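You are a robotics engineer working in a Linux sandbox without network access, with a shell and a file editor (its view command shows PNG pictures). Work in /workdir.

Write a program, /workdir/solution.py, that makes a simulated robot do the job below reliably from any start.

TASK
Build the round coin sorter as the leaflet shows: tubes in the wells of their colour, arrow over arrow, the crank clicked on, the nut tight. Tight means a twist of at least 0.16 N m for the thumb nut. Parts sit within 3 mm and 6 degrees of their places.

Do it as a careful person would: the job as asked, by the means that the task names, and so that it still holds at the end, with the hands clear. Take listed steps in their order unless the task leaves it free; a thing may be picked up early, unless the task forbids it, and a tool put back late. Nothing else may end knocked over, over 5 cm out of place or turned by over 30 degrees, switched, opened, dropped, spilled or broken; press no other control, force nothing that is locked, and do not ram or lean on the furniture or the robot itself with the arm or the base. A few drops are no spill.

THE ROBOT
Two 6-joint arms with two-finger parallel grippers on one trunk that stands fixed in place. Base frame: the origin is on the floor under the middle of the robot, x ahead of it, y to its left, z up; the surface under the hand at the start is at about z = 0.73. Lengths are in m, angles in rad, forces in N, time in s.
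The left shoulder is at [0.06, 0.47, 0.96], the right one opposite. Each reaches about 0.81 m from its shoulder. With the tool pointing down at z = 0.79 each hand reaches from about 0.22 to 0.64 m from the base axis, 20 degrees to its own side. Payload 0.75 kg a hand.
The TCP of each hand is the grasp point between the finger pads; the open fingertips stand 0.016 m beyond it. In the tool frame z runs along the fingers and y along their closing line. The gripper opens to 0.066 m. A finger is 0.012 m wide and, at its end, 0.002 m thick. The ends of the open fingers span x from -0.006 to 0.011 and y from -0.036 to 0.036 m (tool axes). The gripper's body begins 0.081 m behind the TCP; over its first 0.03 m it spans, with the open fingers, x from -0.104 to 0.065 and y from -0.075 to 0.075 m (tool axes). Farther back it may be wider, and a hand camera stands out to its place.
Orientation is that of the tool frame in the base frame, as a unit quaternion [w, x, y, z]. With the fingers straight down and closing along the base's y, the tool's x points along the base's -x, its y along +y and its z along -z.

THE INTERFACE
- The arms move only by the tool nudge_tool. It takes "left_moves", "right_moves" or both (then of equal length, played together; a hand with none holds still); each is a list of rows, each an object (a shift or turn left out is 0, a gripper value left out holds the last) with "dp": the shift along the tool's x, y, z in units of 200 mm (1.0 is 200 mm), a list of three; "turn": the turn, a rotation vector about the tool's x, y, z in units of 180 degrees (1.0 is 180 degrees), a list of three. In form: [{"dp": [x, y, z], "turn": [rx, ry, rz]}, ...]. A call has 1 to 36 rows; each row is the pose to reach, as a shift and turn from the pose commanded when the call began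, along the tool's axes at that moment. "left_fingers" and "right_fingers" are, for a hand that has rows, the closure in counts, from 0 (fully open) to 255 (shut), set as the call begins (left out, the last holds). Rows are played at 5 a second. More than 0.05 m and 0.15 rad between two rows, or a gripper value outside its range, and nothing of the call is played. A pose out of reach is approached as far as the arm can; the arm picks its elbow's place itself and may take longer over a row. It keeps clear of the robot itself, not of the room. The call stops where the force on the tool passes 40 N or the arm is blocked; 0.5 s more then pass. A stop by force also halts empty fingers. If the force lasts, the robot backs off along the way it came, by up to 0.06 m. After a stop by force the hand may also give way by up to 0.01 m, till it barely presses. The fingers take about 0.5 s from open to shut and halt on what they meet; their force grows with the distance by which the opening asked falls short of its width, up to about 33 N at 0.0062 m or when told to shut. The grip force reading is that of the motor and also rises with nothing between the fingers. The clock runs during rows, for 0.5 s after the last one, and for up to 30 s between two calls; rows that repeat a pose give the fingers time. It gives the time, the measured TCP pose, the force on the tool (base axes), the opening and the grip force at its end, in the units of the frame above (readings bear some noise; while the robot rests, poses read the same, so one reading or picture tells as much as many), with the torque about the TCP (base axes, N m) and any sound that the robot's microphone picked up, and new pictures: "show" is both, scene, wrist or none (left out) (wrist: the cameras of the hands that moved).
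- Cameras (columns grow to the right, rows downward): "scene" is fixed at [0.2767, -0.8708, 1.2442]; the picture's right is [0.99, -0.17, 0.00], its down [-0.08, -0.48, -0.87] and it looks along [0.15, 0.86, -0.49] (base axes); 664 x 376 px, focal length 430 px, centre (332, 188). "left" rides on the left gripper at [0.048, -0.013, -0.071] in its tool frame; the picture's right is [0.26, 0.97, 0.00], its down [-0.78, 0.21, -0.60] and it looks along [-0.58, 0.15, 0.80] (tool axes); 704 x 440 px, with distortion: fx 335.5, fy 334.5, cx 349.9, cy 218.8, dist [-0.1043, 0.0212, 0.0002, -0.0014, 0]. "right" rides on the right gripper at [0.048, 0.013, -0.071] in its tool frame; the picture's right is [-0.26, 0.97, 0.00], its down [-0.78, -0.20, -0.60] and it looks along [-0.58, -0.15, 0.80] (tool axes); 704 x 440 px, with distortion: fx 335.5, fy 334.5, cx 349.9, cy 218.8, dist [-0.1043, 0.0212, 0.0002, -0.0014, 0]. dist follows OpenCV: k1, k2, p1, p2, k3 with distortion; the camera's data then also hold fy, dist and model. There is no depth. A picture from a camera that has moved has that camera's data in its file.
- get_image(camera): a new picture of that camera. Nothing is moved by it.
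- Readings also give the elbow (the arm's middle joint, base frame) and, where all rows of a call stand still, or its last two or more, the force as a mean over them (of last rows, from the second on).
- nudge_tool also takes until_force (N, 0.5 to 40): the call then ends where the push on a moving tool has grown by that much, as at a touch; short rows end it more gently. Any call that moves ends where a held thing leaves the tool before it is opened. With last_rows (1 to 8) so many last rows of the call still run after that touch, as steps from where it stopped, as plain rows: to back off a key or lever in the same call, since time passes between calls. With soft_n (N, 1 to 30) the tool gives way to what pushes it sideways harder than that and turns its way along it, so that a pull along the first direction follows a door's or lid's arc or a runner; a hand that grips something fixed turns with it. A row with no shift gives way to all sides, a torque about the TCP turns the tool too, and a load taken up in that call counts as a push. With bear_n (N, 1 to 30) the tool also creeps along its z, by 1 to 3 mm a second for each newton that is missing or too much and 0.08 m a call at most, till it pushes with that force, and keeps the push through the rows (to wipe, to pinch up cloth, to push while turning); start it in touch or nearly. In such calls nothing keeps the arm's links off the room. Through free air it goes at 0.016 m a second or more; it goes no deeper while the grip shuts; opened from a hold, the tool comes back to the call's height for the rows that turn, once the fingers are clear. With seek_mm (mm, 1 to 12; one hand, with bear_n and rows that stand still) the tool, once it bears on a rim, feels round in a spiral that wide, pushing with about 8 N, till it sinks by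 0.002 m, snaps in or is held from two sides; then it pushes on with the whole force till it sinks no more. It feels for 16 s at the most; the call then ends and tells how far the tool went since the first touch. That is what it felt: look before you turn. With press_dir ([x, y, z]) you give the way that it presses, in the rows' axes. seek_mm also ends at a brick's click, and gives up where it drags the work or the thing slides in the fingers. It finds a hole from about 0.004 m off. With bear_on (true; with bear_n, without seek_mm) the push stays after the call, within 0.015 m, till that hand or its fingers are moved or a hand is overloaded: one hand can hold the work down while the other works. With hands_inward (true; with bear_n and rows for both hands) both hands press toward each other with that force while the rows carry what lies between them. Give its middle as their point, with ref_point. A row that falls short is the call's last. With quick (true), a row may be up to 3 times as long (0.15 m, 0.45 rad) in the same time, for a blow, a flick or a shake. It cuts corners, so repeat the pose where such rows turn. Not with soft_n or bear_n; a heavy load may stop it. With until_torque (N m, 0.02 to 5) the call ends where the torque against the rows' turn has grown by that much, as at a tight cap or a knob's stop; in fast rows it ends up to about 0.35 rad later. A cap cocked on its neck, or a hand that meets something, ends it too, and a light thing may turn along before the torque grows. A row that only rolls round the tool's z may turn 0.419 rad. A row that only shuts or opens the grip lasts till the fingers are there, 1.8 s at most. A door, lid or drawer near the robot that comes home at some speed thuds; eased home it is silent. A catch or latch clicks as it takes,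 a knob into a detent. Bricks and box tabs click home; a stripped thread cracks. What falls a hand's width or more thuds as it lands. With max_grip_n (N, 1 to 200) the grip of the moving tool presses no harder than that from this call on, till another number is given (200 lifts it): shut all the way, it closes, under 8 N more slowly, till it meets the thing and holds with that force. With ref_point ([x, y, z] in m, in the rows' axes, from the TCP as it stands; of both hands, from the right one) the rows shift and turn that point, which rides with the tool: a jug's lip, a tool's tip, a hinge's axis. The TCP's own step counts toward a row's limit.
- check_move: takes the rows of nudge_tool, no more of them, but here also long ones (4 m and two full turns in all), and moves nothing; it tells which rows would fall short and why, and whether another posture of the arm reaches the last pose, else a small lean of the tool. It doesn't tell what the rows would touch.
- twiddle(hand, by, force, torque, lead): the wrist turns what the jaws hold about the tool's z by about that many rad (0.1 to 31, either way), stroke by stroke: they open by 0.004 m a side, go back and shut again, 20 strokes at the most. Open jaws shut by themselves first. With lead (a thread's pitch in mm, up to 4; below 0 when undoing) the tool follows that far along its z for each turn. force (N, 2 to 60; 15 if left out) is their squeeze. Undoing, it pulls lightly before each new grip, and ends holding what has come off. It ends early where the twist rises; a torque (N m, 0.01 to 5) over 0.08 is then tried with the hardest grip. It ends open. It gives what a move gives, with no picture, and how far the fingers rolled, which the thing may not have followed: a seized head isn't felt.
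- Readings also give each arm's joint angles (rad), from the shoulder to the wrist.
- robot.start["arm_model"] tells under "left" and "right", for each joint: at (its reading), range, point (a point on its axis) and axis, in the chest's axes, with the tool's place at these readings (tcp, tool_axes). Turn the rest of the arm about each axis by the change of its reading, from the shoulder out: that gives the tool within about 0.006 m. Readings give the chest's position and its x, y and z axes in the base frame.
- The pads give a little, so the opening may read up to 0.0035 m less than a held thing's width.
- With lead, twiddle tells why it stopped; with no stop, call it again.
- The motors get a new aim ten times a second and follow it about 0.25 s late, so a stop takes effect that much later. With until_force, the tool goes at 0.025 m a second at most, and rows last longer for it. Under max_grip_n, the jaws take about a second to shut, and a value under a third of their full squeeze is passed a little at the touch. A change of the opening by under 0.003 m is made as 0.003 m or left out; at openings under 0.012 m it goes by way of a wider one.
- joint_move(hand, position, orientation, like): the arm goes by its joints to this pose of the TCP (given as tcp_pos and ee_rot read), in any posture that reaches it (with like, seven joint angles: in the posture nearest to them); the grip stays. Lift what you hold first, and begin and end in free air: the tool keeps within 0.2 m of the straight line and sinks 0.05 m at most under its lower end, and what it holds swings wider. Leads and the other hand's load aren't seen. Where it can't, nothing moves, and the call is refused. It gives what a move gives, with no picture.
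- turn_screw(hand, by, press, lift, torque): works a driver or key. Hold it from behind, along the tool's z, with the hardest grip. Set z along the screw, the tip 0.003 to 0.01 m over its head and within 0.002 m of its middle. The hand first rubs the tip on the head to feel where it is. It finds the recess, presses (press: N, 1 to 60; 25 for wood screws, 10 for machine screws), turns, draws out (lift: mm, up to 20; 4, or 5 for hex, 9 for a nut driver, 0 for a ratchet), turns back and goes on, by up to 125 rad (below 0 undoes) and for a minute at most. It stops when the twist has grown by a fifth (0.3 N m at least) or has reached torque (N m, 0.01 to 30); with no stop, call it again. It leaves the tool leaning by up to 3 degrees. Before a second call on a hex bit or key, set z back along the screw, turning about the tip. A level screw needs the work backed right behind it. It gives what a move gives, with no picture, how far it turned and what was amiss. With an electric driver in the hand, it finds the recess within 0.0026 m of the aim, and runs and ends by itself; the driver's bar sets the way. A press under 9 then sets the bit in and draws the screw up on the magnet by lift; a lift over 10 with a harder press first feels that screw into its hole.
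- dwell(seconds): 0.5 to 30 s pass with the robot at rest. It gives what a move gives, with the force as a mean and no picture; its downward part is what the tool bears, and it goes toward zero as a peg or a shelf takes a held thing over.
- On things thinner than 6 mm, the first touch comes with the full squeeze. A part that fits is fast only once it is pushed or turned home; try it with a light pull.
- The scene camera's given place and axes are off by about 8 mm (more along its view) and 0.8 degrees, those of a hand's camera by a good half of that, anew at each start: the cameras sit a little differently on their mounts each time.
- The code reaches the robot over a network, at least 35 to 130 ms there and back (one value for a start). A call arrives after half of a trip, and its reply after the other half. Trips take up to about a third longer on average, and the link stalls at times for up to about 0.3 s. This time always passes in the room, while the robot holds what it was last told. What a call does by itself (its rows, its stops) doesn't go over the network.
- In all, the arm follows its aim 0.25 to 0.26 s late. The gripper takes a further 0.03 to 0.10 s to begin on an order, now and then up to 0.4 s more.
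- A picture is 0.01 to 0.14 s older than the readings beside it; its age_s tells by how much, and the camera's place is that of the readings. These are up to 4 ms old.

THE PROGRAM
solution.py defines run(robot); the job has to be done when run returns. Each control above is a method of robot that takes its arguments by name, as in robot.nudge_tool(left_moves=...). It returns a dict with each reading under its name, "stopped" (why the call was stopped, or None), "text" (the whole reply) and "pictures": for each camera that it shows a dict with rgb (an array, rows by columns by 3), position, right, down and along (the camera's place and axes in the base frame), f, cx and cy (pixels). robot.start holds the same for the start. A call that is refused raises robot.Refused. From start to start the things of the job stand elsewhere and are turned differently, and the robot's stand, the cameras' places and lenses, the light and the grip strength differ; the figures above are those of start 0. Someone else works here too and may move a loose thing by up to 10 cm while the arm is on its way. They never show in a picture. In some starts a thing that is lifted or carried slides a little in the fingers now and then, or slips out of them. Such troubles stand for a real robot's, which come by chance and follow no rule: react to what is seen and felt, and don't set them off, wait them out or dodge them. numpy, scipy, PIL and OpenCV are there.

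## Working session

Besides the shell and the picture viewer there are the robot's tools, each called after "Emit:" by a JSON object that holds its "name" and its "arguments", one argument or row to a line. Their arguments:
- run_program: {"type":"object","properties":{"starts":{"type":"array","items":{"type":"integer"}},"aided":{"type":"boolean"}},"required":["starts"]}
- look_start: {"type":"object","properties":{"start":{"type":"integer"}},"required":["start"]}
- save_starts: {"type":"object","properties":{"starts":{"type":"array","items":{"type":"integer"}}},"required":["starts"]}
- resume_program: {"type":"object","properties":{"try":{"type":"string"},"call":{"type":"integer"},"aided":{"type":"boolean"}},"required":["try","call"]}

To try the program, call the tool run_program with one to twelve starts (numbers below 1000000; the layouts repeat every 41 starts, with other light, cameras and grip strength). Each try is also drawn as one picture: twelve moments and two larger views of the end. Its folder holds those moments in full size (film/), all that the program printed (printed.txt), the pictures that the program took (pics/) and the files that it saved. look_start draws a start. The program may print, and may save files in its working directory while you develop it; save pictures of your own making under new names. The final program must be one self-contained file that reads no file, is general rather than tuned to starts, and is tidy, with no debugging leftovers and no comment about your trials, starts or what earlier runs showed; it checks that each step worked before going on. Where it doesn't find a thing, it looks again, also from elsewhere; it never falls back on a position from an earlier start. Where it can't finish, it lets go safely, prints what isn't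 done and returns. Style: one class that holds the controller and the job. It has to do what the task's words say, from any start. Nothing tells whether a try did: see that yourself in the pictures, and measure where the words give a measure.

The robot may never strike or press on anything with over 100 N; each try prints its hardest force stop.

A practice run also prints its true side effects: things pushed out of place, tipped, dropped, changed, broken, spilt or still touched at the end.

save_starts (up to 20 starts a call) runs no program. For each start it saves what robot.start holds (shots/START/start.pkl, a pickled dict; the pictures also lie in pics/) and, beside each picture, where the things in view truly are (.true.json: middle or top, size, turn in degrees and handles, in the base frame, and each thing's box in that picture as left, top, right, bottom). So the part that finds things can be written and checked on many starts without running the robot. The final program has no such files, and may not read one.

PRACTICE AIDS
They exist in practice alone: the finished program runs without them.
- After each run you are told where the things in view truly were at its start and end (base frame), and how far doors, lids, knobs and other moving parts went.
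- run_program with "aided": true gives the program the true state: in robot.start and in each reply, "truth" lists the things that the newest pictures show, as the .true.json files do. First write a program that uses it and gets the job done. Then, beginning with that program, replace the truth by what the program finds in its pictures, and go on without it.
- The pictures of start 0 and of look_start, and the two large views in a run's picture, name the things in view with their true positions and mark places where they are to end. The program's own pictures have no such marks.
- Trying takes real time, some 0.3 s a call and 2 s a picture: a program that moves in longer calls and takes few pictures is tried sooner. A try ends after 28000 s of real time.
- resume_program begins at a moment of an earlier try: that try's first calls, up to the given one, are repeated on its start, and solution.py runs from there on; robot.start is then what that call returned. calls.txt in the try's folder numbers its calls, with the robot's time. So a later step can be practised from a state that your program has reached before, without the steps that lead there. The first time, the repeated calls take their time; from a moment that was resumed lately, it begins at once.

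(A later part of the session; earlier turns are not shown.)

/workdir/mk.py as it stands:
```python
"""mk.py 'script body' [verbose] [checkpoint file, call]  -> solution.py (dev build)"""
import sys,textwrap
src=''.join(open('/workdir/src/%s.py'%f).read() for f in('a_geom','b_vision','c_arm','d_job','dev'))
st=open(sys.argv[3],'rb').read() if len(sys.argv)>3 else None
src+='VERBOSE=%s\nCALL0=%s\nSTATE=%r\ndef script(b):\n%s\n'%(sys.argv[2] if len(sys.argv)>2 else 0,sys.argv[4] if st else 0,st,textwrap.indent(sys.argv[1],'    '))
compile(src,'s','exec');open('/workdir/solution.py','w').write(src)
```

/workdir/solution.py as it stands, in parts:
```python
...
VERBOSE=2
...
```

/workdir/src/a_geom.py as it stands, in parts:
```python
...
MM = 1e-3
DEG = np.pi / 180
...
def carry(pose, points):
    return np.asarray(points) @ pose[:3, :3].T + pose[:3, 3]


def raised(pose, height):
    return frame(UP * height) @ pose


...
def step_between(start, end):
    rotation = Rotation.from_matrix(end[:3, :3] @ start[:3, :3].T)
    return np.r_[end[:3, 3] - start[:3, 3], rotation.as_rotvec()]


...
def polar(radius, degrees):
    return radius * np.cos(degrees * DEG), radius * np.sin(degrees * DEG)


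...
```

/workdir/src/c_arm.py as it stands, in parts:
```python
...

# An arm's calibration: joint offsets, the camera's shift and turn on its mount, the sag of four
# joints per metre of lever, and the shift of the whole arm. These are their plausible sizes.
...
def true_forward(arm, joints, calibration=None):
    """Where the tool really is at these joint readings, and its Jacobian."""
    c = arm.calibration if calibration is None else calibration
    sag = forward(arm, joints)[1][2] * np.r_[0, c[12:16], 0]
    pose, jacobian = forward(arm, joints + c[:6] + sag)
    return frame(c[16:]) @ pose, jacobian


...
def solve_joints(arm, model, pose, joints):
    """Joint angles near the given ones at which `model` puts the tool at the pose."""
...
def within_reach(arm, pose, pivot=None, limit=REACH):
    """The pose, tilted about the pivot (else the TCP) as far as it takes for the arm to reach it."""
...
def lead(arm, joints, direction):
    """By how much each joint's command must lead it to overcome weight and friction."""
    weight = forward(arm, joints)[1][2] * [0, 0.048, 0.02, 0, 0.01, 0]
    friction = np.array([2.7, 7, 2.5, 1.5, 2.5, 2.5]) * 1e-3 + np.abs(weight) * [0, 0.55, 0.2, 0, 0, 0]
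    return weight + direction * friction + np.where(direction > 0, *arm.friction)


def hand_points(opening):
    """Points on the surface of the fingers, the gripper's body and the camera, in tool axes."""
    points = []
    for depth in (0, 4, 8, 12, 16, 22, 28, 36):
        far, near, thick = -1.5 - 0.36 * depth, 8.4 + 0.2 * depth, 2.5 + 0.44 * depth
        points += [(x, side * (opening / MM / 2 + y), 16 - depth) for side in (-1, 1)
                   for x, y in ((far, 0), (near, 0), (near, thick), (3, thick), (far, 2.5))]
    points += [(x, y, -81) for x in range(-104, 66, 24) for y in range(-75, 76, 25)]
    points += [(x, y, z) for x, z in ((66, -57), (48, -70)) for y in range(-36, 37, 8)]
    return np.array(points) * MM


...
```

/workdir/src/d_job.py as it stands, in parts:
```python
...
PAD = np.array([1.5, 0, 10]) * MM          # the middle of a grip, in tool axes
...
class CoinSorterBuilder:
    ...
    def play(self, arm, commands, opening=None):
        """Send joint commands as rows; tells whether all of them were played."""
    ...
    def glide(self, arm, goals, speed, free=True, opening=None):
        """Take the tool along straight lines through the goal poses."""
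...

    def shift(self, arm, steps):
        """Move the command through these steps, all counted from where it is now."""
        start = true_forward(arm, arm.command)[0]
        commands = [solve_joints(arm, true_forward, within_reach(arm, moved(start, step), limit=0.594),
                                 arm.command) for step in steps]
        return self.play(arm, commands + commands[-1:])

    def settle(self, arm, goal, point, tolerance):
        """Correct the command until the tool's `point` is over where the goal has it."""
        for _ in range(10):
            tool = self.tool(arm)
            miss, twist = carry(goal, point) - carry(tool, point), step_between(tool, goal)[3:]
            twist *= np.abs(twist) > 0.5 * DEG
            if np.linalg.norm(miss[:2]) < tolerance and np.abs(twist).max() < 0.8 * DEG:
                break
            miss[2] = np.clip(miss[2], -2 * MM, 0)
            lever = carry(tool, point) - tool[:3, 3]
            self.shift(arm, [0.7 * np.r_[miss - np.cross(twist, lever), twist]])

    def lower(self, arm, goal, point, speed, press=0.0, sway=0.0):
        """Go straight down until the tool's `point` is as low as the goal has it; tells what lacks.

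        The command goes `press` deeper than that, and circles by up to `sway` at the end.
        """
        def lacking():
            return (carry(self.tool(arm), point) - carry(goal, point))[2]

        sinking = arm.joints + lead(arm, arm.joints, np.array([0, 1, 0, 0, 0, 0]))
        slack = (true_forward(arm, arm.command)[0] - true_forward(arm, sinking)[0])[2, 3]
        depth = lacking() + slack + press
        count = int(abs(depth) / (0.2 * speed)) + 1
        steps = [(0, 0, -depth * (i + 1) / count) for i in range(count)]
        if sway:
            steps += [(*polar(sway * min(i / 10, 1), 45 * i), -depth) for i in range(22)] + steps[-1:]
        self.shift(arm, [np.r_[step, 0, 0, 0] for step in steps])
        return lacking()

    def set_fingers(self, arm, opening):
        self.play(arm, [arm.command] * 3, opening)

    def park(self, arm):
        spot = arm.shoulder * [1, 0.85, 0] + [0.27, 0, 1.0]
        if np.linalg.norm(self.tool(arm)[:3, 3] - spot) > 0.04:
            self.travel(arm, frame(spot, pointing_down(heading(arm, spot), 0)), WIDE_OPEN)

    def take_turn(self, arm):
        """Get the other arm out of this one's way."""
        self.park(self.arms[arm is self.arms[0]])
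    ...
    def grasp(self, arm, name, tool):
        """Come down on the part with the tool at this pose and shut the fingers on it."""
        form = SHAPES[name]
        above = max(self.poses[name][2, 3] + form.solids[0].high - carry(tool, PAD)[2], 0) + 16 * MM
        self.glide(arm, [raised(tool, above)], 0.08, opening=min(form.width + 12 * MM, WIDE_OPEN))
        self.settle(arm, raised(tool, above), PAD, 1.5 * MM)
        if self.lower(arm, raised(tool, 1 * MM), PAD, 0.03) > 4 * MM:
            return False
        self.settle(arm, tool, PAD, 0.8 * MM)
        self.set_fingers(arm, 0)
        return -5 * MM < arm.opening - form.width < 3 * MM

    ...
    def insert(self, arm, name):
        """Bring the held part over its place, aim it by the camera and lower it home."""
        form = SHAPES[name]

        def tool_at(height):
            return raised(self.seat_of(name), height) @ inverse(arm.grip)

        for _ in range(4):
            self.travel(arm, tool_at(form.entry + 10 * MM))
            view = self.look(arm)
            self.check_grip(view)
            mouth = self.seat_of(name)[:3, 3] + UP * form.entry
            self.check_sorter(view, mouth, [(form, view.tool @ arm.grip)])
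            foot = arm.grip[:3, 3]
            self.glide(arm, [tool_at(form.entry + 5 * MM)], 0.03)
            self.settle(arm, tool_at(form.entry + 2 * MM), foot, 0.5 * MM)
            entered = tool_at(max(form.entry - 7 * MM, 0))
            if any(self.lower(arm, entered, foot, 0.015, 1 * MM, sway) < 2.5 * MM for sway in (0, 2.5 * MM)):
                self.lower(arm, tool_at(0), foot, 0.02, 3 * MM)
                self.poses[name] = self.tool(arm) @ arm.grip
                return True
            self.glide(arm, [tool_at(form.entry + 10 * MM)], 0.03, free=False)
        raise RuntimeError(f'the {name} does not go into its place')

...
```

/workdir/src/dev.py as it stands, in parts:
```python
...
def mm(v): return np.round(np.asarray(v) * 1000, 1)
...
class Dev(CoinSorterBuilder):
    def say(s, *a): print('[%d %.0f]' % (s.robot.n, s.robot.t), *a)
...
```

View /workdir/runs/009_start0/film.png

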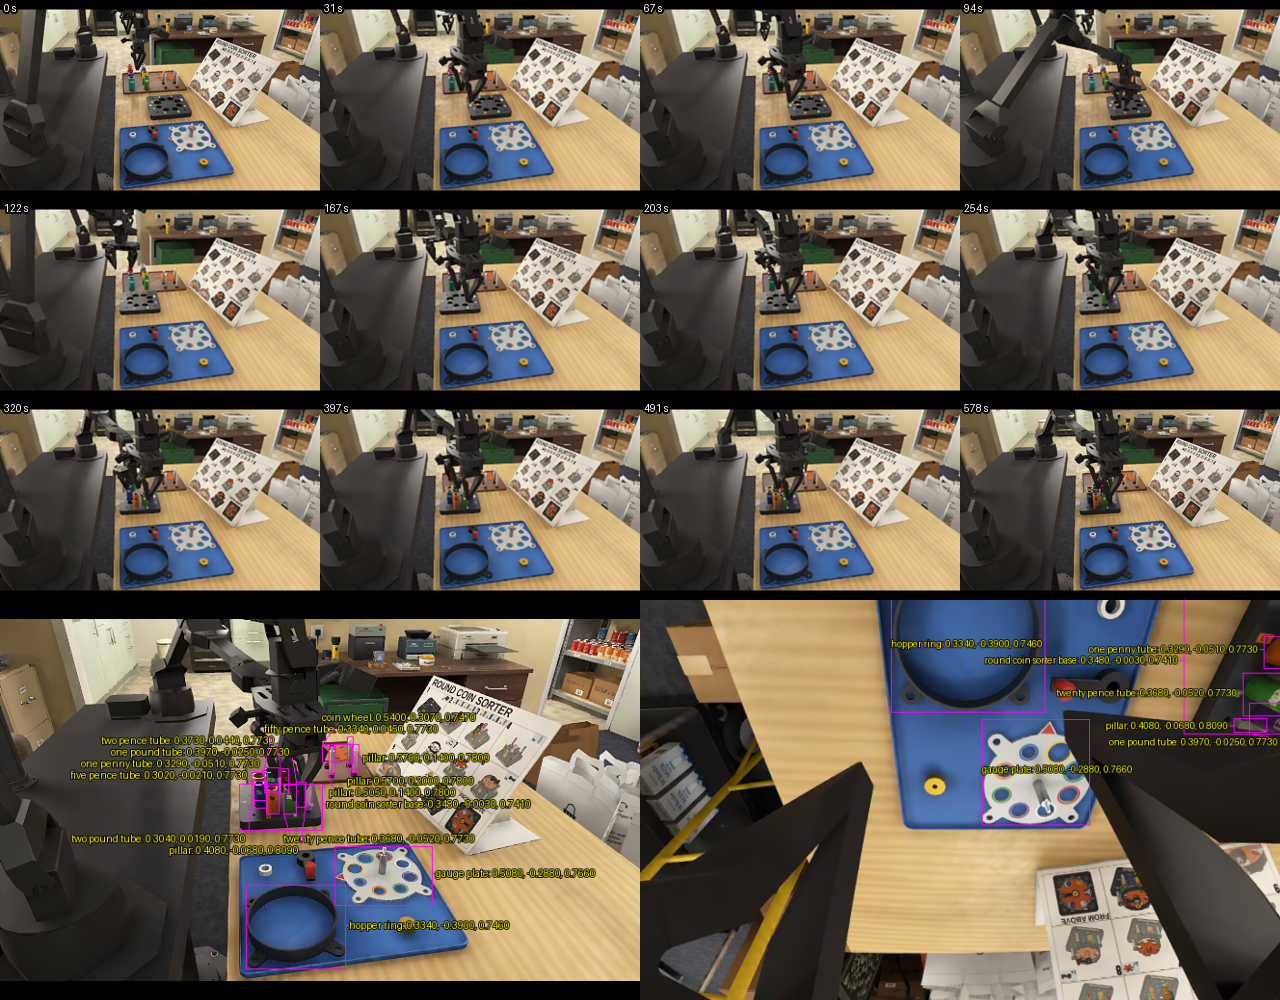

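```bash
cd /workdir && cat > ed.py <<'E'
def sub(f,a,b,n=1):
    s=open(f).read(); assert s.count(a)>=1,(f,a); open(f,'w').write(s.replace(a,b) if n==0 else s.replace(a,b,n))
def between(f,a,b,new):
    s=open(f).read(); i=s.index(a); j=s.index(b,i) if b else len(s); open(f,'w').write(s[:i]+new+s[j:])
A,B,C,D,V='src/a_geom.py','src/b_vision.py','src/c_arm.py','src/d_job.py','src/dev.py'
E
python3 - <<'E'
from ed import *
between(D,"    def shift(self","    def set_fingers(self",'''    def settle(self, arm, goal, point, tolerance):
        """Correct the command until the tool's `point` is over where the goal has it."""
        for _ in range(8):
            tool = self.tool(arm)
            miss, twist = carry(goal, point) - carry(tool, point), step_between(tool, goal)[3:]
            if np.linalg.norm(miss[:2]) > 5 * MM or np.linalg.norm(twist[:2]) > 1.3 * DEG:
                self.glide(arm, [goal], 0.04)
            elif np.linalg.norm(miss[:2]) > tolerance or abs(twist[2]) > 0.6 * DEG:
                self.play(arm, [arm.command + 0.75 * fine_step(arm, point, np.r_[miss, twist])] * 2)
            else:
                break

    def lower(self, arm, goal, point, stride, sway=0.0):
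        """Go straight down by strides until the tool's `point` is as low as the goal has it.

        Where it is held up, it feels about by up to `sway`. Returns the height that lacks.
        """
        def lacking():
            return (carry(self.tool(arm), point) - carry(goal, point))[2]

        def command(depth):
            return solve_joints(arm, true_forward, within_reach(arm, raised(top, -depth), limit=0.594),
                                arm.command)

        taut = arm.command.copy()
        taut[1] = (arm.joints + lead(arm, arm.joints, SINKING))[1]
        top, whole, depth = true_forward(arm, taut)[0], lacking(), 0.0
        while lacking() > 1.2 * MM:
            step = min(lacking(), stride)
            depths = np.linspace(depth, depth + step, int(step / (4 * MM)) + 2)
            if not self.play(arm, [command(d) for d in [*depths[1:], depths[-1]]]):
                break
            depth, before = depths[-1], lacking()
            if depth - (whole - before) > 4.5 * MM:
                if before < 3 * MM or not sway:
                    break
                middle = command(whole - before + 4.5 * MM)
                spiral = [polar(sway * min(i / 12, 1), 45 * i) for i in [*range(1, 21), 0, 0]]
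                self.play(arm, [middle + fine_step(arm, point, [x, y, 0, 0, 0, 0]) for x, y in spiral])
                depth = whole - before + 4.5 * MM
                if before - lacking() < 2 * MM:
                    break
        return lacking()

    def press(self, arm, force):
        """Push straight down with this force."""
        give = true_forward(arm, arm.joints)[1][2] / STIFFNESS
        resting = arm.joints + lead(arm, arm.joints, SINKING)
        self.play(arm, [resting - give * force * share for share in (0.25, 0.5, 0.75, 1, 1, 1)])

''')
sub(C,'''def hand_points(''','''def fine_step(arm, point, wanted):
    """A small joint step, without the stiff-running shoulder, that moves the tool's `point`."""
    tool, jacobian = true_forward(arm, arm.joints)
    jacobian[:3] += np.cross(jacobian[3:].T, carry(tool, point) - tool[:3, 3]).T
    jacobian[:, 1] = 0
    weights = 1 / np.array([0.2 * MM, 0.2 * MM, 2 * MM, 0.7 * DEG, 0.7 * DEG, 0.2 * DEG])
    return np.linalg.lstsq(jacobian * weights[:, None], wanted * weights, rcond=None)[0]


def hand_points(''')
sub(C,'''# An arm's calibration''','''STIFFNESS = np.array([150, 600, 400, 80, 80, 40])   # of the joints, in N m per rad
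SINKING = np.array([0, 1, 0, 0, 0, 0])              # the joints' directions as the hand goes down

# An arm's calibration''')
sub(D,"self.lower(arm, raised(tool, 1 * MM), PAD, 0.03) > 4 * MM","self.lower(arm, tool, PAD, 15 * MM) > 4 * MM")
sub(D,"self.settle(arm, tool, PAD, 0.8 * MM)","self.settle(arm, tool, PAD, 1 * MM)")
between(D,"            self.glide(arm, [tool_at(form.entry + 5 * MM)], 0.03)","                self.poses[name] = self.tool(arm) @ arm.grip",'''            self.glide(arm, [tool_at(form.entry + 4 * MM)], 0.03)
            self.settle(arm, tool_at(form.entry + 3 * MM), foot, 0.6 * MM)
            if self.lower(arm, tool_at(0), foot, 6 * MM, 2.5 * MM) < max(form.entry - 7 * MM, 2.5 * MM):
''')
sub(V,'''    def settle(s''','''    def play(s, arm, commands, opening=None):
        r = super().play(arm, commands, opening); import sys
        f = sys._getframe(1); by = f.f_code.co_name
        if VERBOSE > 1 and by in ('settle', 'lower', 'press'):
            g, p = f.f_locals.get('goal', np.eye(4)), f.f_locals.get('point', np.zeros(3))
            s.say('      mv', by, len(commands), mm(carry(s.tool(arm), p) - carry(g, p)), step_between(g, s.tool(arm))[3:] / DEG, 'off', mm(arm.command - arm.joints), s.reading[arm.side + '_contact_force'])
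        return r
    def settle(s''')
E
python3 mk.py "b.relax(b.arms[1]); b.mount('white tube')
for n in PARTS[8:15]: b.mount(n)" 2 runs/009_start0/ck_white_tube.pkl 248
```

```text
(no output)
```

Emit:
{"name": "resume_program", "arguments": {
  "try": "009_start0",
  "call": 248
}}

```text
start 0: the program ran to its end; ended at 785 s after 201 calls; force stops 0; side effects: none; picture: runs/010_start0/film.png
truly, at the start (base frame, m): round coin sorter base middle [0.474, -0.06, 0.741], turned -90.0 degrees; five pence tube middle [0.4, 0.278, 0.771], turned -90.0 degrees; one penny tube middle [0.32, 0.344, 0.771], turned -90.0 degrees; twenty pence tube middle [0.4, 0.146, 0.771], turned -90.0 degrees; one pound tube middle [0.32, 0.212, 0.771], turned -90.0 degrees; ten pence tube middle [0.4, 0.344, 0.771], turned -90.0 degrees; two pence tube middle [0.32, 0.278, 0.771], turned -90.0 degrees; fifty pence tube middle [0.32, 0.146, 0.771], turned -90.0 degrees; two pound tube middle [0.4, 0.212, 0.771], turned -90.0 degrees; pillar middle [0.505, 0.2, 0.78], turned -90.0 degrees; pillar middle [0.57, 0.2, 0.78], turned -90.0 degrees; pillar middle [0.505, 0.14, 0.78], turned -90.0 degrees; pillar middle [0.57, 0.14, 0.78], turned -90.0 degrees; gauge plate middle [0.508, -0.288, 0.766], turned -90.0 degrees; hopper ring middle [0.334, -0.39, 0.746], turned -90.0 degrees; coin wheel middle [0.54, 0.307, 0.747], turned -90.0 degrees
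truly, at the end (base frame, m): round coin sorter base middle [0.348, -0.003, 0.741], turned -93.0 degrees; five pence tube middle [0.302, -0.021, 0.773], turned -93.0 degrees; one penny tube middle [0.329, -0.051, 0.773], turned -93.0 degrees; twenty pence tube middle [0.368, -0.052, 0.773], turned -92.0 degrees; one pound tube middle [0.397, -0.025, 0.773], turned -89.0 degrees; pillar middle [0.409, -0.069, 0.784], turned -95.0 degrees; pillar middle [0.285, -0.062, 0.784], turned -91.0 degrees; gauge plate middle [0.343, -0.004, 0.848], turned -93.0 degrees; hopper ring middle [0.334, -0.39, 0.746], turned -90.0 degrees; coin wheel middle [0.54, 0.307, 0.747], turned -90.0 degrees; collar middle [0.299, -0.248, 0.739], turned -90.0 degrees; crank middle [0.379, -0.254, 0.754], turned -90.0 degrees; thumb nut middle [0.513, -0.428, 0.741], turned -90.0 degrees; tube tray middle [0.445, 0.245, 0.739], turned -90.0 degrees; hopper tray middle [0.424, -0.338, 0.736], turned -90.0 degrees
1.6  0.5  1.6] F [-5.0, 9.8, -4.1]
[423 722]       mv l 13 dq [-1082  -596   477    -5   120   130] miss [ 1.5 -5.5  1.4 -0.4 -1.   4.9] xyz [-0.2 -0.1  0.4] F [9.7, -2.1, 2.1]
[425 727]       mv l 5 dq [ 252  465 -465    0    4 -230] miss [ 2.4 -0.1 -3.3 -0.1  3.4 -0.3] xyz [ 0.  -0.7  1. ] F [-10.3, 2.7, -6.2]
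[426 729]       mv r 5 dq [ 404  179  -39    0 -134  108] miss [ 0.2 -5.2  1.6 -0.4  8.2  2. ] xyz [-1.7 -1.3  1.2] F [-6.3, -6.6, 0.0]
[428 732]       mv r 5 dq [-170  397 -517    0  117  -31] miss [-1.4 -1.1  2.5 -3.3 -3.8 -0.5] xyz [ 0.7 -1.1 -0.2] F [-12.5, -5.9, -3.4]
[430 737]       mv r 7 dq [-217 -573  699    3 -125   48] miss [ 0.2 -1.6 -3.4  2.9  3.9  1.5] xyz [0.1 0.6 1.4] F [9.8, 4.4, -1.0]
[432 741]       mv r 5 dq [ -84  442 -506   -3   66  -43] miss [-1.6  1.3  1.9  5.8 -7.6 -3.3] xyz [ 0.9  0.6 -1.1] F [-11.8, -1.5, -4.0]
[434 746]       mv r 8 dq [ 484 -692  705   -6  -10   93] miss [ 0.4 -0.2  1.   1.5  0.8  4.1] xyz [-0.6  0.  -0.3] F [7.1, 4.6, 0.9]
[436 750]       mv r 8 dq [ 184  754 -797   -2   43  -94] miss [-0.3  0.3 -1.9 -1.2 -0.3  4.8] xyz [0.7 0.2 0.4] F [-7.6, -10.2, -3.8]
[438 756]       mv r 12 dq [-988 -414  513    1  -98   23] miss [ 3.   4.7  2.5 -0.8 -6.9  7.8] xyz [ 0.7  0.6 -2. ] F [-6.3, 2.2, -2.5]
[440 761]       mv r 9 dq [ 428  659 -899    1  242  -50] miss [ 0.7 -8.1  7.5 -0.9 -3.9 -0.2] xyz [-1.  -0.1  1.7] F [-15.6, -5.5, -3.9]
[442 766]       mv r 6 dq [ 359  246 -419    1  178   -5] miss [ -1.3  16.4 -25.3   2.1  15.2  -1.5] xyz [ 1.4  0.7 -1.3] F [-18.5, -14.4, -7.0]
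[444 773]       mv r 12 dq [-756 -487  797   -2 -318   14] miss [ 3.   3.9 -5.4 -1.3 -1.6  0.4] xyz [ 1.9  0.8 -0.1] F [-11.9, 1.7, -2.6]
[446 779]       mv r 14 dq [1190 -351  453    1  -99   32] miss [ 0.6 -0.1 -1.   0.9  0.9  1.6] xyz [-0.2  0.3  0.3] F [-3.9, -9.5, -3.2]
[448 785]       mv r 13 dq [-1098  -614   485    -1   128   107] miss [ 8.7  0.1 -0.9 -5.5 -3.2 11. ] xyz [0.9 0.2 0.3] F [8.6, 1.7, 2.2]
Traceback (most recent call last):
  File "solution.py", line 1192, in run
    try: script(b)
         ~~~~~~^^^
  File "solution.py", line 1200, in script
    for n in PARTS[8:15]: b.mount(n)
                          ~~~~~~~^^^
  File "solution.py", line 1185, in mount
    s.check(name); super().mount(name)
                   ~~~~~~~~~~~~~^^^^^^
  File "solution.py", line 1085, in mount
    raise RuntimeError(f'the {name} could not be put in')
RuntimeError: the gauge plate could not be put in
[449 785] == checkpoint end
real 369 s
```

```bash
cd /workdir && grep -v ' mv [lr] ' runs/010_start0/printed.txt | cut -c1-170 | head -210
```

```text
[249 436] == checkpoint white tube
[249 436]   plan white tube left yaw -40 tilt 0 stretch 0.369 0.570
[251 439]   spot white tube [399.9 346.2 731.9] y0.0 l0.0 [-2.3  1.  -1.6]
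[251 439]   plan white tube left yaw -40 tilt 0 stretch 0.366 0.570
[252 441]    settle 0 [-0.9  0.4 -1.1] [-0.1  0.2 -0. ]
[253 443]       mv lower 5 [-2.3  0.9  8.6] [-0.1  0.3  0. ] off [-0.2 -2.1  1.1 -2.  -6.6  3.9] [3.0, -1.4, 5.5]
[254 444]       mv lower 4 [-1.7  0.4 -0.2] [-0.2  0.3 -0.1] off [ 0.3 -3.5  2.5 -4.6 -4.9  7.9] [1.8, -2.7, 5.2]
[254 444]    lower (0.015,) [-1.7  0.4 -0.2] [-0.2  0.3 -0.1] off [ 0.3 -3.5  2.5 -4.6 -4.9  7.9] [1.8, -2.7, 5.2] 0.0429
[255 445]       mv settle 2 [-1.4  1.3 -0.6] [0.2 0.1 0.4] off [ 0.2 -4.  -0.4  1.2 -4.7 -4.2] [-0.9, 1.0, 5.0]
[256 446]       mv settle 2 [-1.8  0.3 -0.9] [-0.1  0.2 -0.2] off [ 1.  -5.  -3.1 -4.3 -5.   5.5] [-4.6, 0.2, 3.0]
[257 447]       mv settle 2 [-1.4  0.4 -0.8] [-0.2  0.  -0.2] off [ 2.6 -3.6 -8.5 -8.2  0.2 12.4] [-1.7, 0.7, 3.0]
[258 448]       mv settle 2 [-1.1  0.4 -0.8] [-0.1 -0.  -0.2] off [  3.1  -4.  -11.7  -9.1   2.8  16. ] [-8.0, 2.0, 1.3]
[259 449]       mv settle 2 [-0.3  1.6 -0.7] [ 0.4 -0.3  0.4] off [  2.   -4.1 -14.9   3.4   6.8  -2.4] [-8.1, 3.9, 0.8]
[260 450]       mv settle 2 [-0.2  0.5  0.1] [0.2 0.1 0.1] off [  1.6  -5.5 -12.    4.8   1.   -2.9] [-10.3, 3.7, 1.0]
[260 450]    settle 6 [-0.2  0.5  0.1] [0.2 0.1 0.1]
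[261 452]   grasp white tube True 29.2 30.7
[264 459]   grip n113 s0.92 d[-0.4 -1.3  0.3] r[ 0.   0.  -0.1]
[264 459]   sorter n284 s0.90 d[-0.7  0.1 -0.1] r[ 0.  0. -0.]
[266 462]       mv settle 2 [-0.7  0.4 -1.9] [ 0.2  0.1 -0. ] off [  0.6 -11.2   2.1  -1.7  -2.9  -0.1] [-6.6, 9.5, 0.6]
[267 463]       mv settle 2 [-0.7  0.5 -2. ] [ 0.2  0.1 -0. ] off [ -0.2 -10.9  -3.4  -0.8   1.4  -1. ] [-4.8, 4.0, 1.5]
[268 464]       mv settle 2 [-0.9  0.8 -2.2] [0.3 0.1 0. ] off [ -1.2 -13.2  -4.6   0.9   1.   -2.5] [-5.2, 5.3, 1.2]
[269 465]       mv settle 2 [-0.8  0.8 -1.3] [0.3 0.1 0. ] off [ -2.1 -12.7  -8.3   2.4   2.2  -4. ] [6.0, -7.7, 3.5]
[270 466]       mv settle 2 [-0.9  1.  -1.7] [0.3 0.1 0.1] off [ -2.9 -11.9 -14.4   4.    5.3  -6. ] [-9.9, 12.3, -0.5]
[271 467]       mv settle 2 [ 0.5 -0.5  1.7] [0.2 0.  0.1] off [ -3.1 -14.9  -1.2   4.9  -5.   -7.5] [-16.4, 20.0, 0.2]
[272 468]       mv settle 2 [ 0.7 -0.7  1.8] [ 0.1 -0.1  0.1] off [ -3.7 -13.7   1.3   6.9  -6.   -9.3] [-8.3, 9.2, 1.8]
[273 469]       mv settle 2 [ 0.6 -0.6  1.6] [ 0.   0.2 -0.4] off [ -2.3 -14.    5.8   4.2  -9.1  -0.1] [1.5, -1.1, 4.5]
[273 469]    settle 8 [ 0.6 -0.6  1.6] [ 0.   0.2 -0.4]
[274 470]       mv lower 3 [ 1.  -1.1 13.9] [-0.1  0.1 -0.4] off [-2.6 -9.6  5.5  4.8 -4.7 -0.9] [2.0, -2.9, 5.3]
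[275 472]       mv lower 3 [ 1.  -0.9 10.7] [-0.2  0.1 -0.3] off [-1.5 -4.5  5.1  2.8 -8.5 -0.4] [9.2, -10.9, 13.4]
[276 473]       mv lower 3 [ 3.  -2.8 11. ] [-0.7 -0.2 -0.3] off [-0.4  5.5  7.1  2.2 -9.   0.6] [7.4, -7.5, 15.9]
[277 478]       mv lower 22 [0.4 0.  3.2] [-0.1  0.3 -0.3] off [-0.3 -9.8 -0.5  0.6 -1.3  0.1] [-2.1, 2.1, 2.8]
[278 479]       mv lower 2 [0.4 0.  3. ] [-0.1  0.3 -0.3] off [-0.3 -6.1  2.6  0.6 -8.1  0.1] [-0.8, 0.1, 4.1]
[279 480]       mv lower 2 [ 0.3  0.1 -0.2] [-0.1  0.4 -0.3] off [-0.3 -5.7  1.1  0.5 -7.1  0.8] [3.4, -4.7, 5.6]
[279 480]    lower (0.006, 0.0025) [ 0.3  0.1 -0.2] [-0.1  0.4 -0.3] off [-0.3 -5.7  1.1  0.5 -7.1  0.8] [3.4, -4.7, 5.6] 0.0292
[283 485]   sorter n949 s0.91 d[ 0.4 -0.1  0.1] r[ 0.   0.1 -0. ]
[283 485] INSPECT white tube True [-0.   0.8  0.1] [ 0.1 -0.1 -0. ]
[283 485] == checkpoint first pillar
[283 485]   plan first pillar left yaw -40 tilt 20 stretch 0.453 0.573
[285 488]   spot first pillar [504.1 201.8 732.8] y0.0 l0.0 [-1.   1.6 -1.3]
[285 488]   plan first pillar left yaw -40 tilt 20 stretch 0.451 0.573
[287 491]       mv settle 2 [0.3 0.2 0.2] [ 0.  -0.1 -0.1] off [  3.1  -6.1 -12.7   2.8  -8.3   2.2] [-11.1, 7.2, 3.0]
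[287 491]    settle 1 [0.3 0.2 0.2] [ 0.  -0.1 -0.1]
[288 493]       mv lower 5 [ 4.1 -2.9  5.5] [-0.4 -0.8  0.3] off [ 1.2 -5.7 -0.6  5.1 -6.1 -7.5] [1.4, 0.5, 4.8]
[289 494]       mv lower 3 [ 3.9 -3.5  0.9] [-0.6 -0.8  0.1] off [ 1.2 -3.9 -1.1 -0.3 -5.9 -0.8] [0.8, -1.4, 5.1]
[289 494]    lower (0.015,) [ 3.9 -3.5  0.9] [-0.6 -0.8  0.1] off [ 1.2 -3.9 -1.1 -0.3 -5.9 -0.8] [0.8, -1.4, 5.1] 0.0259
[290 496]    settle 1 [-0.2 -0.6  3.9] [ 0.2 -0.2 -0.2]
[291 497]   grasp first pillar True 12.6 14.0
[294 504]   grip n62 s0.85 d[ 0.3 -1.   0.9] r[-0.   0.1  0. ]
[294 504]   sorter n148 s0.83 d[ 0.2 -0.2  0.5] r[-0.1  0.1 -0. ]
[296 506]       mv settle 2 [-0.3  1.2 -2.2] [0.2 0.2 0. ] off [ -0.2 -12.5   4.9  -4.4 -12.    1.8] [0.5, -1.3, 3.4]
[297 507]       mv settle 2 [-0.   1.1 -3.6] [ 0.1  0.1 -0. ] off [  0.5 -13.4  -3.8  -3.9  -3.    1.6] [5.6, -8.6, 3.1]
[298 508]       mv settle 2 [-0.   1.3 -3.8] [ 0.1  0.1 -0. ] off [  1.4 -12.7 -14.8  -3.7   6.9   1.7] [-9.2, 13.2, -0.7]
[299 509]       mv settle 2 [ 0.1  1.7 -2.2] [0.4 0.1 0.1] off [  1.5 -14.5 -14.7  -0.9   3.8   0.3] [-13.1, 20.4, -1.4]
[300 510]       mv settle 2 [0.9 0.  2.7] [0.1 0.1 0.1] off [  2.4 -14.   -4.7  -1.5  -5.7   0.8] [-14.1, 21.5, -1.2]
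[301 511]       mv settle 2 [ 0.9 -0.2  2.7] [0.1 0.1 0.1] off [  3.  -14.9   4.1  -1.3 -13.7   0.8] [-7.7, 13.3, 1.7]
[302 512]       mv settle 2 [ 0.5 -1.   0.7] [-0.1 -0.1  0.1] off [  2.1 -13.1  -0.2   0.6  -6.4  -3.5] [5.0, -6.6, 3.3]
[303 513]       mv settle 2 [ 0.5 -0.7 -0.1] [-0.   0.   0.1] off [  2.4 -15.    2.2   0.5  -5.9  -5.2] [4.8, -6.2, 3.1]
[303 513]    settle 8 [ 0.5 -0.7 -0.1] [-0.   0.   0.1]
[304 515]       mv lower 3 [-0.9  0.5 10.8] [ 0.2  0.  -0.2] off [ 0.8 -5.9 -5.   1.9 -6.3 -1.6] [-2.4, 4.8, 3.6]
[305 516]       mv lower 3 [-0.6  0.4  4.6] [ 0.3  0.1 -0.3] off [  1.9 -10.1   3.3  -1.  -12.    3.7] [-2.8, 8.2, 2.6]
[306 517]       mv lower 3 [-0.4  0.  -0.1] [ 0.3  0.  -0.4] off [  1.6 -10.3   3.1  -0.2 -10.    3.9] [3.6, -4.9, 4.0]
[306 517]    lower (0.006, 0.0025) [-0.4  0.  -0.1] [ 0.3  0.  -0.4] off [  1.6 -10.3   3.1  -0.2 -10.    3.9] [3.6, -4.9, 4.0] 0.0126
[310 523]   sorter n896 s0.94 d[ 0.4  0.3 -0.5] r[-0.   0.1  0.1]
[310 523] INSPECT first pillar True [-0.4 -0.1 -0.2] [ 0.1  0.  -0. ]
[310 523] == checkpoint second pillar
[310 523]   plan second pillar left yaw -40 tilt 0 stretch 0.558 0.548
[312 526]   spot second pillar [504.2 141.6 733.7] y0.0 l0.0 [-1.4  2.2  0.6]
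[312 526]   plan second pillar left yaw -40 tilt 0 stretch 0.556 0.548
[313 528]    settle 0 [-0.9  0.3 -0.2] [-0.   0.1 -0.3]
[314 530]       mv lower 5 [-0.9  0.7  0.9] [-0.1  0.1 -0.3] off [-0.2 -5.2 -0.1 -3.2 -6.1  3.8] [2.5, -1.6, 3.6]
[314 530]    lower (0.015,) [-0.9  0.7  0.9] [-0.1  0.1 -0.3] off [-0.2 -5.2 -0.1 -3.2 -6.1  3.8] [2.5, -1.6, 3.6] 0.0259
[315 531]       mv settle 2 [ 0.2  1.  -0.2] [ 0.1 -0.2 -0.1] off [ 0.3 -6.7  0.6  0.1 -7.   3.2] [2.1, -1.4, 3.4]
[316 532]       mv settle 2 [-0.   1.2 -0.6] [ 0.1 -0.1  0. ] off [ 0.9 -7.9  0.6  1.7 -8.9  2.5] [-2.0, 0.6, 3.6]
[317 533]       mv settle 2 [-0.2  0.6 -1.3] [-0.1 -0.1  0.1] off [ 1.2 -7.7 -4.3  1.8 -3.5  0.9] [1.4, -1.2, 3.9]
[317 533]    settle 3 [-0.2  0.6 -1.3] [-0.1 -0.1  0.1]
[318 534]   grasp second pillar True 12.6 14.0
[321 540]   grip n50 s0.94 d[ 0.2 -0.1  1.2] r[-0.5  0.5  0. ]
[321 540]   sorter n278 s0.92 d[-1.  -0.2 -0.3] r[ 0.1 -0.   0. ]
[323 542]       mv settle 2 [-0.8  0.2 -0.2] [0.2 0.1 0. ] off [ -3.6 -51.6   4.4   2.9  -9.5  -3.1] [15.9, -17.2, -3.4]
[324 544]       mv settle 2 [-0.4  0.6  0.1] [0.2 0.1 0.2] off [ -3.6 -51.    3.9   3.9 -11.2  -6.6] [11.7, -14.3, -3.5]
[325 544]       mv settle 2 [ 0.3 -0.4  0.7] [-0.2  0.   0. ] off [ -2.2 -48.7   2.1   0.7  -7.9  -3.8] [11.3, -13.7, -2.9]
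[325 544]    settle 3 [ 0.3 -0.4  0.7] [-0.2  0.   0. ]
[326 546]       mv lower 3 [ 0.5 -0.5 11.4] [-0.4 -0.  -0.1] off [-1.3 -4.6 -2.2 -0.9 -2.8 -0.9] [2.4, -3.5, 4.9]
[327 547]       mv lower 3 [0.3 0.2 4.4] [-0.2  0.1 -0.1] off [-1.1 -6.7 -1.7 -0.3 -4.   0.3] [2.1, -3.5, 4.5]
[328 548]       mv lower 3 [0.1 0.1 0.2] [-0.4  0.  -0.2] off [-0.8 -3.7 -6.9 -1.8  0.7  2.3] [2.9, -4.5, 2.8]
[328 548]    lower (0.006, 0.0025) [0.1 0.1 0.2] [-0.4  0.  -0.2] off [-0.8 -3.7 -6.9 -1.8  0.7  2.3] [2.9, -4.5, 2.8] 0.0126
[332 554]   sorter n1066 s0.91 d[ 0.5 -0.   0. ] r[ 0.   0.1 -0.1]
[332 554] INSPECT second pillar True [0.2 0.  0.2] [-0.  -0.1 -0. ]
[332 554] == checkpoint third pillar
[332 554]   plan third pillar left yaw -50 tilt 4 stretch 0.568 0.565
[334 557]   spot third pillar [569.7 201.1 732.9] y0.0 l0.0 [-0.7  1.8 -1. ]
[334 557]   plan third pillar left yaw -50 tilt 0 stretch 0.580 0.579
[335 559]    settle 0 [-1.1  0.4 -0.3] [-0.  -0.  -0.1]
[336 561]       mv lower 5 [ 2.2 -1.6  8.1] [-0.5 -0.6 -0.1] off [ 2.9 -6.4 -3.  -3.9 -2.2  2.6] [6.0, -2.3, 5.2]
[336 561]    lower (0.015,) [ 2.2 -1.6  8.1] [-0.5 -0.6 -0.1] off [ 2.9 -6.4 -3.  -3.9 -2.2  2.6] [6.0, -2.3, 5.2] 0.0259
[336 561]   grasp third pillar False 25.9 14.0
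[338 564]   plan third pillar left yaw -50 tilt 0 stretch 0.580 0.579
[340 566]   spot third pillar [569.4 201.1 733.3] y0.0 l0.0 [-0.3  0.   0.4]
[340 566]   plan third pillar left yaw -50 tilt 0 stretch 0.579 0.579
[341 568]    settle 0 [-1.   0.3 -2.4] [-0.1 -0.3 -0.1]
[342 570]       mv lower 5 [-1.4  0.5  2.5] [ 0.2  0.2 -0. ] off [  1.7 -10.8  -0.3   0.  -10.9  -0.4] [-12.8, 6.7, 2.8]
[343 571]       mv lower 2 [-0.7  0.2  0.2] [ 0.1  0.  -0. ] off [  1.9 -10.2  -0.7  -0.1  -7.1   0.5] [-4.9, 2.5, 3.9]
[343 571]    lower (0.015,) [-0.7  0.2  0.2] [ 0.1  0.  -0. ] off [  1.9 -10.2  -0.7  -0.1  -7.1   0.5] [-4.9, 2.5, 3.9] 0.0259
[343 571]    settle 0 [-0.7  0.2  0.2] [ 0.1  0.  -0. ]
[344 572]   grasp third pillar True 12.6 14.0
[347 580]   grip n51 s0.90 d[-0.4 -0.6  1.6] r[-0.2  0.4 -0. ]
[347 580]   sorter n505 s0.89 d[ 0.2 -0.4  1.3] r[-0.1  0.  -0.1]
[349 582]       mv settle 2 [ 1.2 -0.4 -0.8] [-0.1  0.1  0.2] off [  0.9 -54.2  -3.7   1.5   7.3   0.2] [10.1, -22.9, -4.1]
[350 583]       mv settle 2 [ 1.  -0.6 -0. ] [-0.1  0.1  0.3] off [  2.6 -54.   -3.5  -0.4   9.4  -1.3] [9.6, -23.2, -4.5]
[351 584]       mv settle 2 [-0.3  2.6  1.9] [0.6 0.4 0.2] off [  4.3 -53.1   1.3  -1.8  -6.7  -1.1] [-3.6, 6.3, -6.3]
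[352 585]       mv settle 2 [ 0.5 -0.9  1.8] [-0.1 -0.1 -0.1] off [  3.7 -52.5   4.6  -0.8  -5.    0.2] [13.2, -27.6, -1.5]
[353 586]       mv settle 2 [-0.1  0.5 -1.2] [ 0.1  0.  -0. ] off [  3.7 -51.   -3.8  -0.3   1.1   0.2] [13.9, -27.9, -2.5]
[353 586]    settle 5 [-0.1  0.5 -1.2] [ 0.1  0.  -0. ]
[354 588]       mv lower 3 [-0.4  0.2  9.3] [ 0.  -0.1 -0.2] off [ 2.5 -4.  -7.2  0.7  5.2  2.2] [3.3, -4.5, 5.4]
[355 589]       mv lower 3 [-0.9  0.2  3. ] [ 0.  -0.1 -0.2] off [ 1.8 -3.6 -9.1  0.4  6.8  1.2] [3.6, -6.4, 4.6]
[356 590]       mv lower 2 [-1.   0.4  0.7] [ 0.  -0.1 -0.2] off [  1.8  -1.6 -10.5   0.2   6.2   1.8] [3.0, -6.0, 4.5]
[356 590]    lower (0.006, 0.0025) [-1.   0.4  0.7] [ 0.  -0.1 -0.2] off [  1.8  -1.6 -10.5   0.2   6.2   1.8] [3.0, -6.0, 4.5] 0.0126
[360 595]   sorter n1104 s0.90 d[ 0.3  0.2 -0.8] r[-0.1  0.1  0. ]
[360 595] INSPECT third pillar True [-0.7  0.1  0.7] [-0.3  0.   0. ]
[360 595] == checkpoint fourth pillar
[360 595]   plan fourth pillar left yaw -50 tilt 12 stretch 0.571 0.428
[362 599]   spot fourth pillar [569.1 141.  732.9] y0.0 l0.0 [-2.   2.3 -0.1]
[362 599]   plan fourth pillar left yaw -30 tilt 8 stretch 0.580 0.446
[363 602]    settle 0 [ 0.4 -0.6 -1.7] [-0.3 -0.2 -0. ]
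[364 603]       mv lower 5 [ 1.5 -1.5  4.3] [-0.3 -0.2 -0. ] off [  2.7 -10.6   0.3  -4.   -4.4   1.5] [-4.7, 3.1, 4.3]
[365 604]       mv lower 3 [ 2.4 -2.2  2.4] [-0.4 -0.4 -0. ] off [  2.2 -10.    6.9  -3.   -7.8   1.2] [4.3, -2.8, 3.7]
[365 604]    lower (0.015,) [ 2.4 -2.2  2.4] [-0.4 -0.4 -0. ] off [  2.2 -10.    6.9  -3.   -7.8   1.2] [4.3, -2.8, 3.7] 0.0259
[366 606]       mv settle 2 [-0.2  0.8 -2.8] [ 0.2  0.1 -0.1] off [  2.5 -10.1  -4.2  -0.3  -0.    1.7] [7.7, -4.4, 3.7]
[366 606]    settle 1 [-0.2  0.8 -2.8] [ 0.2  0.1 -0.1]
[367 607]   grasp fourth pillar True 12.6 14.0
[370 614]   grip n55 s0.91 d[-0.4  0.4  0.8] r[ 0.3  0.2 -0.1]
[370 614]   sorter n327 s0.94 d[-1.2 -0.1 -0.1] r[ 0.2 -0.   0. ]
[371 615]    settle 0 [-0.1  0.5  0. ] [0.1 0.  0.2]
[372 617]       mv lower 3 [ 0.7 -1.6 12. ] [-0.2 -0.1  0.1] off [  2.4  -3.2 -11.5  -1.3  -2.8  -1. ] [-3.2, 8.2, 5.1]
[373 618]       mv lower 3 [ 1.  -2.   6.5] [-0.1 -0.1 -0.1] off [ 2.1 -4.6 -7.  -0.8 -7.3  1.4] [-2.0, 5.9, 5.4]
[374 619]       mv lower 3 [ 2.1 -3.1  1.2] [-0.1 -0.2 -0.3] off [ 2.8 -6.5 -0.9 -0.5 -9.9  5.5] [0.0, 2.0, 6.1]
[374 619]    lower (0.006, 0.0025) [ 2.1 -3.1  1.2] [-0.1 -0.2 -0.3] off [ 2.8 -6.5 -0.9 -0.5 -9.9  5.5] [0.0, 2.0, 6.1] 0.0126
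[378 625]   sorter n1223 s0.90 d[ 0.7  0.2 -0. ] r[0.1 0.1 0. ]
[378 625] INSPECT fourth pillar True [-0.2  0.5  0.2] [-0.1  0.   0. ]
[378 625] == checkpoint gauge plate
[379 629]   plan gauge plate right yaw 40 tilt 0 stretch 0.490 0.561
[381 633]   spot gauge plate [ 513.4 -288.1  733.7] y-0.5 l0.0 [-0.2  1.1 -0.2]
[381 633]   plan gauge plate right yaw 40 tilt 0 stretch 0.490 0.561
[382 635]    settle 0 [ 0.9 -0.9 -0.4] [-0.1 -0.2 -0.2]
[383 637]       mv lower 5 [ 0.1 -0.   1.4] [-0.1 -0.1 -0.1] off [ 0.3 -4.  -0.8  7.9 -5.1 -2.6] [1.1, 0.3, 4.1]
[384 638]       mv lower 2 [ 0.4 -0.1 -0.5] [-0.1 -0.2 -0.1] off [ 0.6 -4.7 -1.5  8.1 -1.7 -2.7] [0.8, 0.2, 4.6]
[384 638]    lower (0.015,) [ 0.4 -0.1 -0.5] [-0.1 -0.2 -0.1] off [ 0.6 -4.7 -1.5  8.1 -1.7 -2.7] [0.8, 0.2, 4.6] 0.0259
[384 638]    settle 0 [ 0.4 -0.1 -0.5] [-0.1 -0.2 -0.1]
[385 639]   grasp gauge plate True 12.9 14.0
[388 646]   grip n421 s0.87 d[-0.1  0.3  0.4] r[ 0.   0.1 -0.2]
[388 646]   sorter n133 s0.92 d[ 0.  -0.2  0.4] r[-0.1  0.  -0. ]
[390 649]       mv settle 2 [-0.2 -0.4 -4.7] [-0.3  0.4 -0. ] off [ -2.2 -18.7 -11.    0.1   9.4   5.5] [-1.9, -3.2, -0.4]
[390 649]    settle 1 [-0.2 -0.4 -4.7] [-0.3  0.4 -0. ]
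[391 650]       mv lower 3 [-0.7 -1.8  6.1] [-0.9  0.6 -0.3] off [ -2.2 -15.5   0.4   1.3  -6.9   1.3] [-6.3, -8.9, -0.3]
[392 651]       mv lower 3 [ 0.  -0.4  3.7] [-0.6  0.6 -0.3] off [ -1.6 -14.9  11.5  -0.5 -14.6   2.1] [1.6, 2.8, 5.6]
[393 652]       mv lower 2 [-0.2 -0.8 -0.4] [-0.5  0.5 -0.4] off [ -1.6 -10.6   2.   -0.6  -6.6  -0.4] [6.2, 10.2, 9.1]
[393 652]    lower (0.006, 0.0025) [-0.2 -0.8 -0.4] [-0.5  0.5 -0.4] off [ -1.6 -10.6   2.   -0.6  -6.6  -0.4] [6.2, 10.2, 9.1] 0.0129
[397 658]   sorter n169 s0.66 d[0.4 0.5 3.3] r[ 0.   0.  -0.5]
[397 658] INSPECT gauge plate False [ 0.1 -1.5 -3.6] [0.  0.1 0.4]
[397 658]   plan gauge plate right yaw 60 tilt 0 stretch 0.560 0.562
[399 660]   spot gauge plate None 
Traceback (most recent call last):
  File "solution.py", line 1192, in run
    try: script(b)
         ~~~~~~^^^
  File "solution.py", line 1200, in script
    for n in PARTS[8:15]: b.mount(n)
                          ~~~~~~~^^^
  File "solution.py", line 1185, in mount
    s.check(name); super().mount(name)
                   ~~~~~~~~~~~~~^^^^^^
  File "solution.py", line 1085, in mount
    raise RuntimeError(f'the {name} could not be put in')
RuntimeError: the gauge plate could not be put in
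[449 785] == checkpoint end
real 369 s
```

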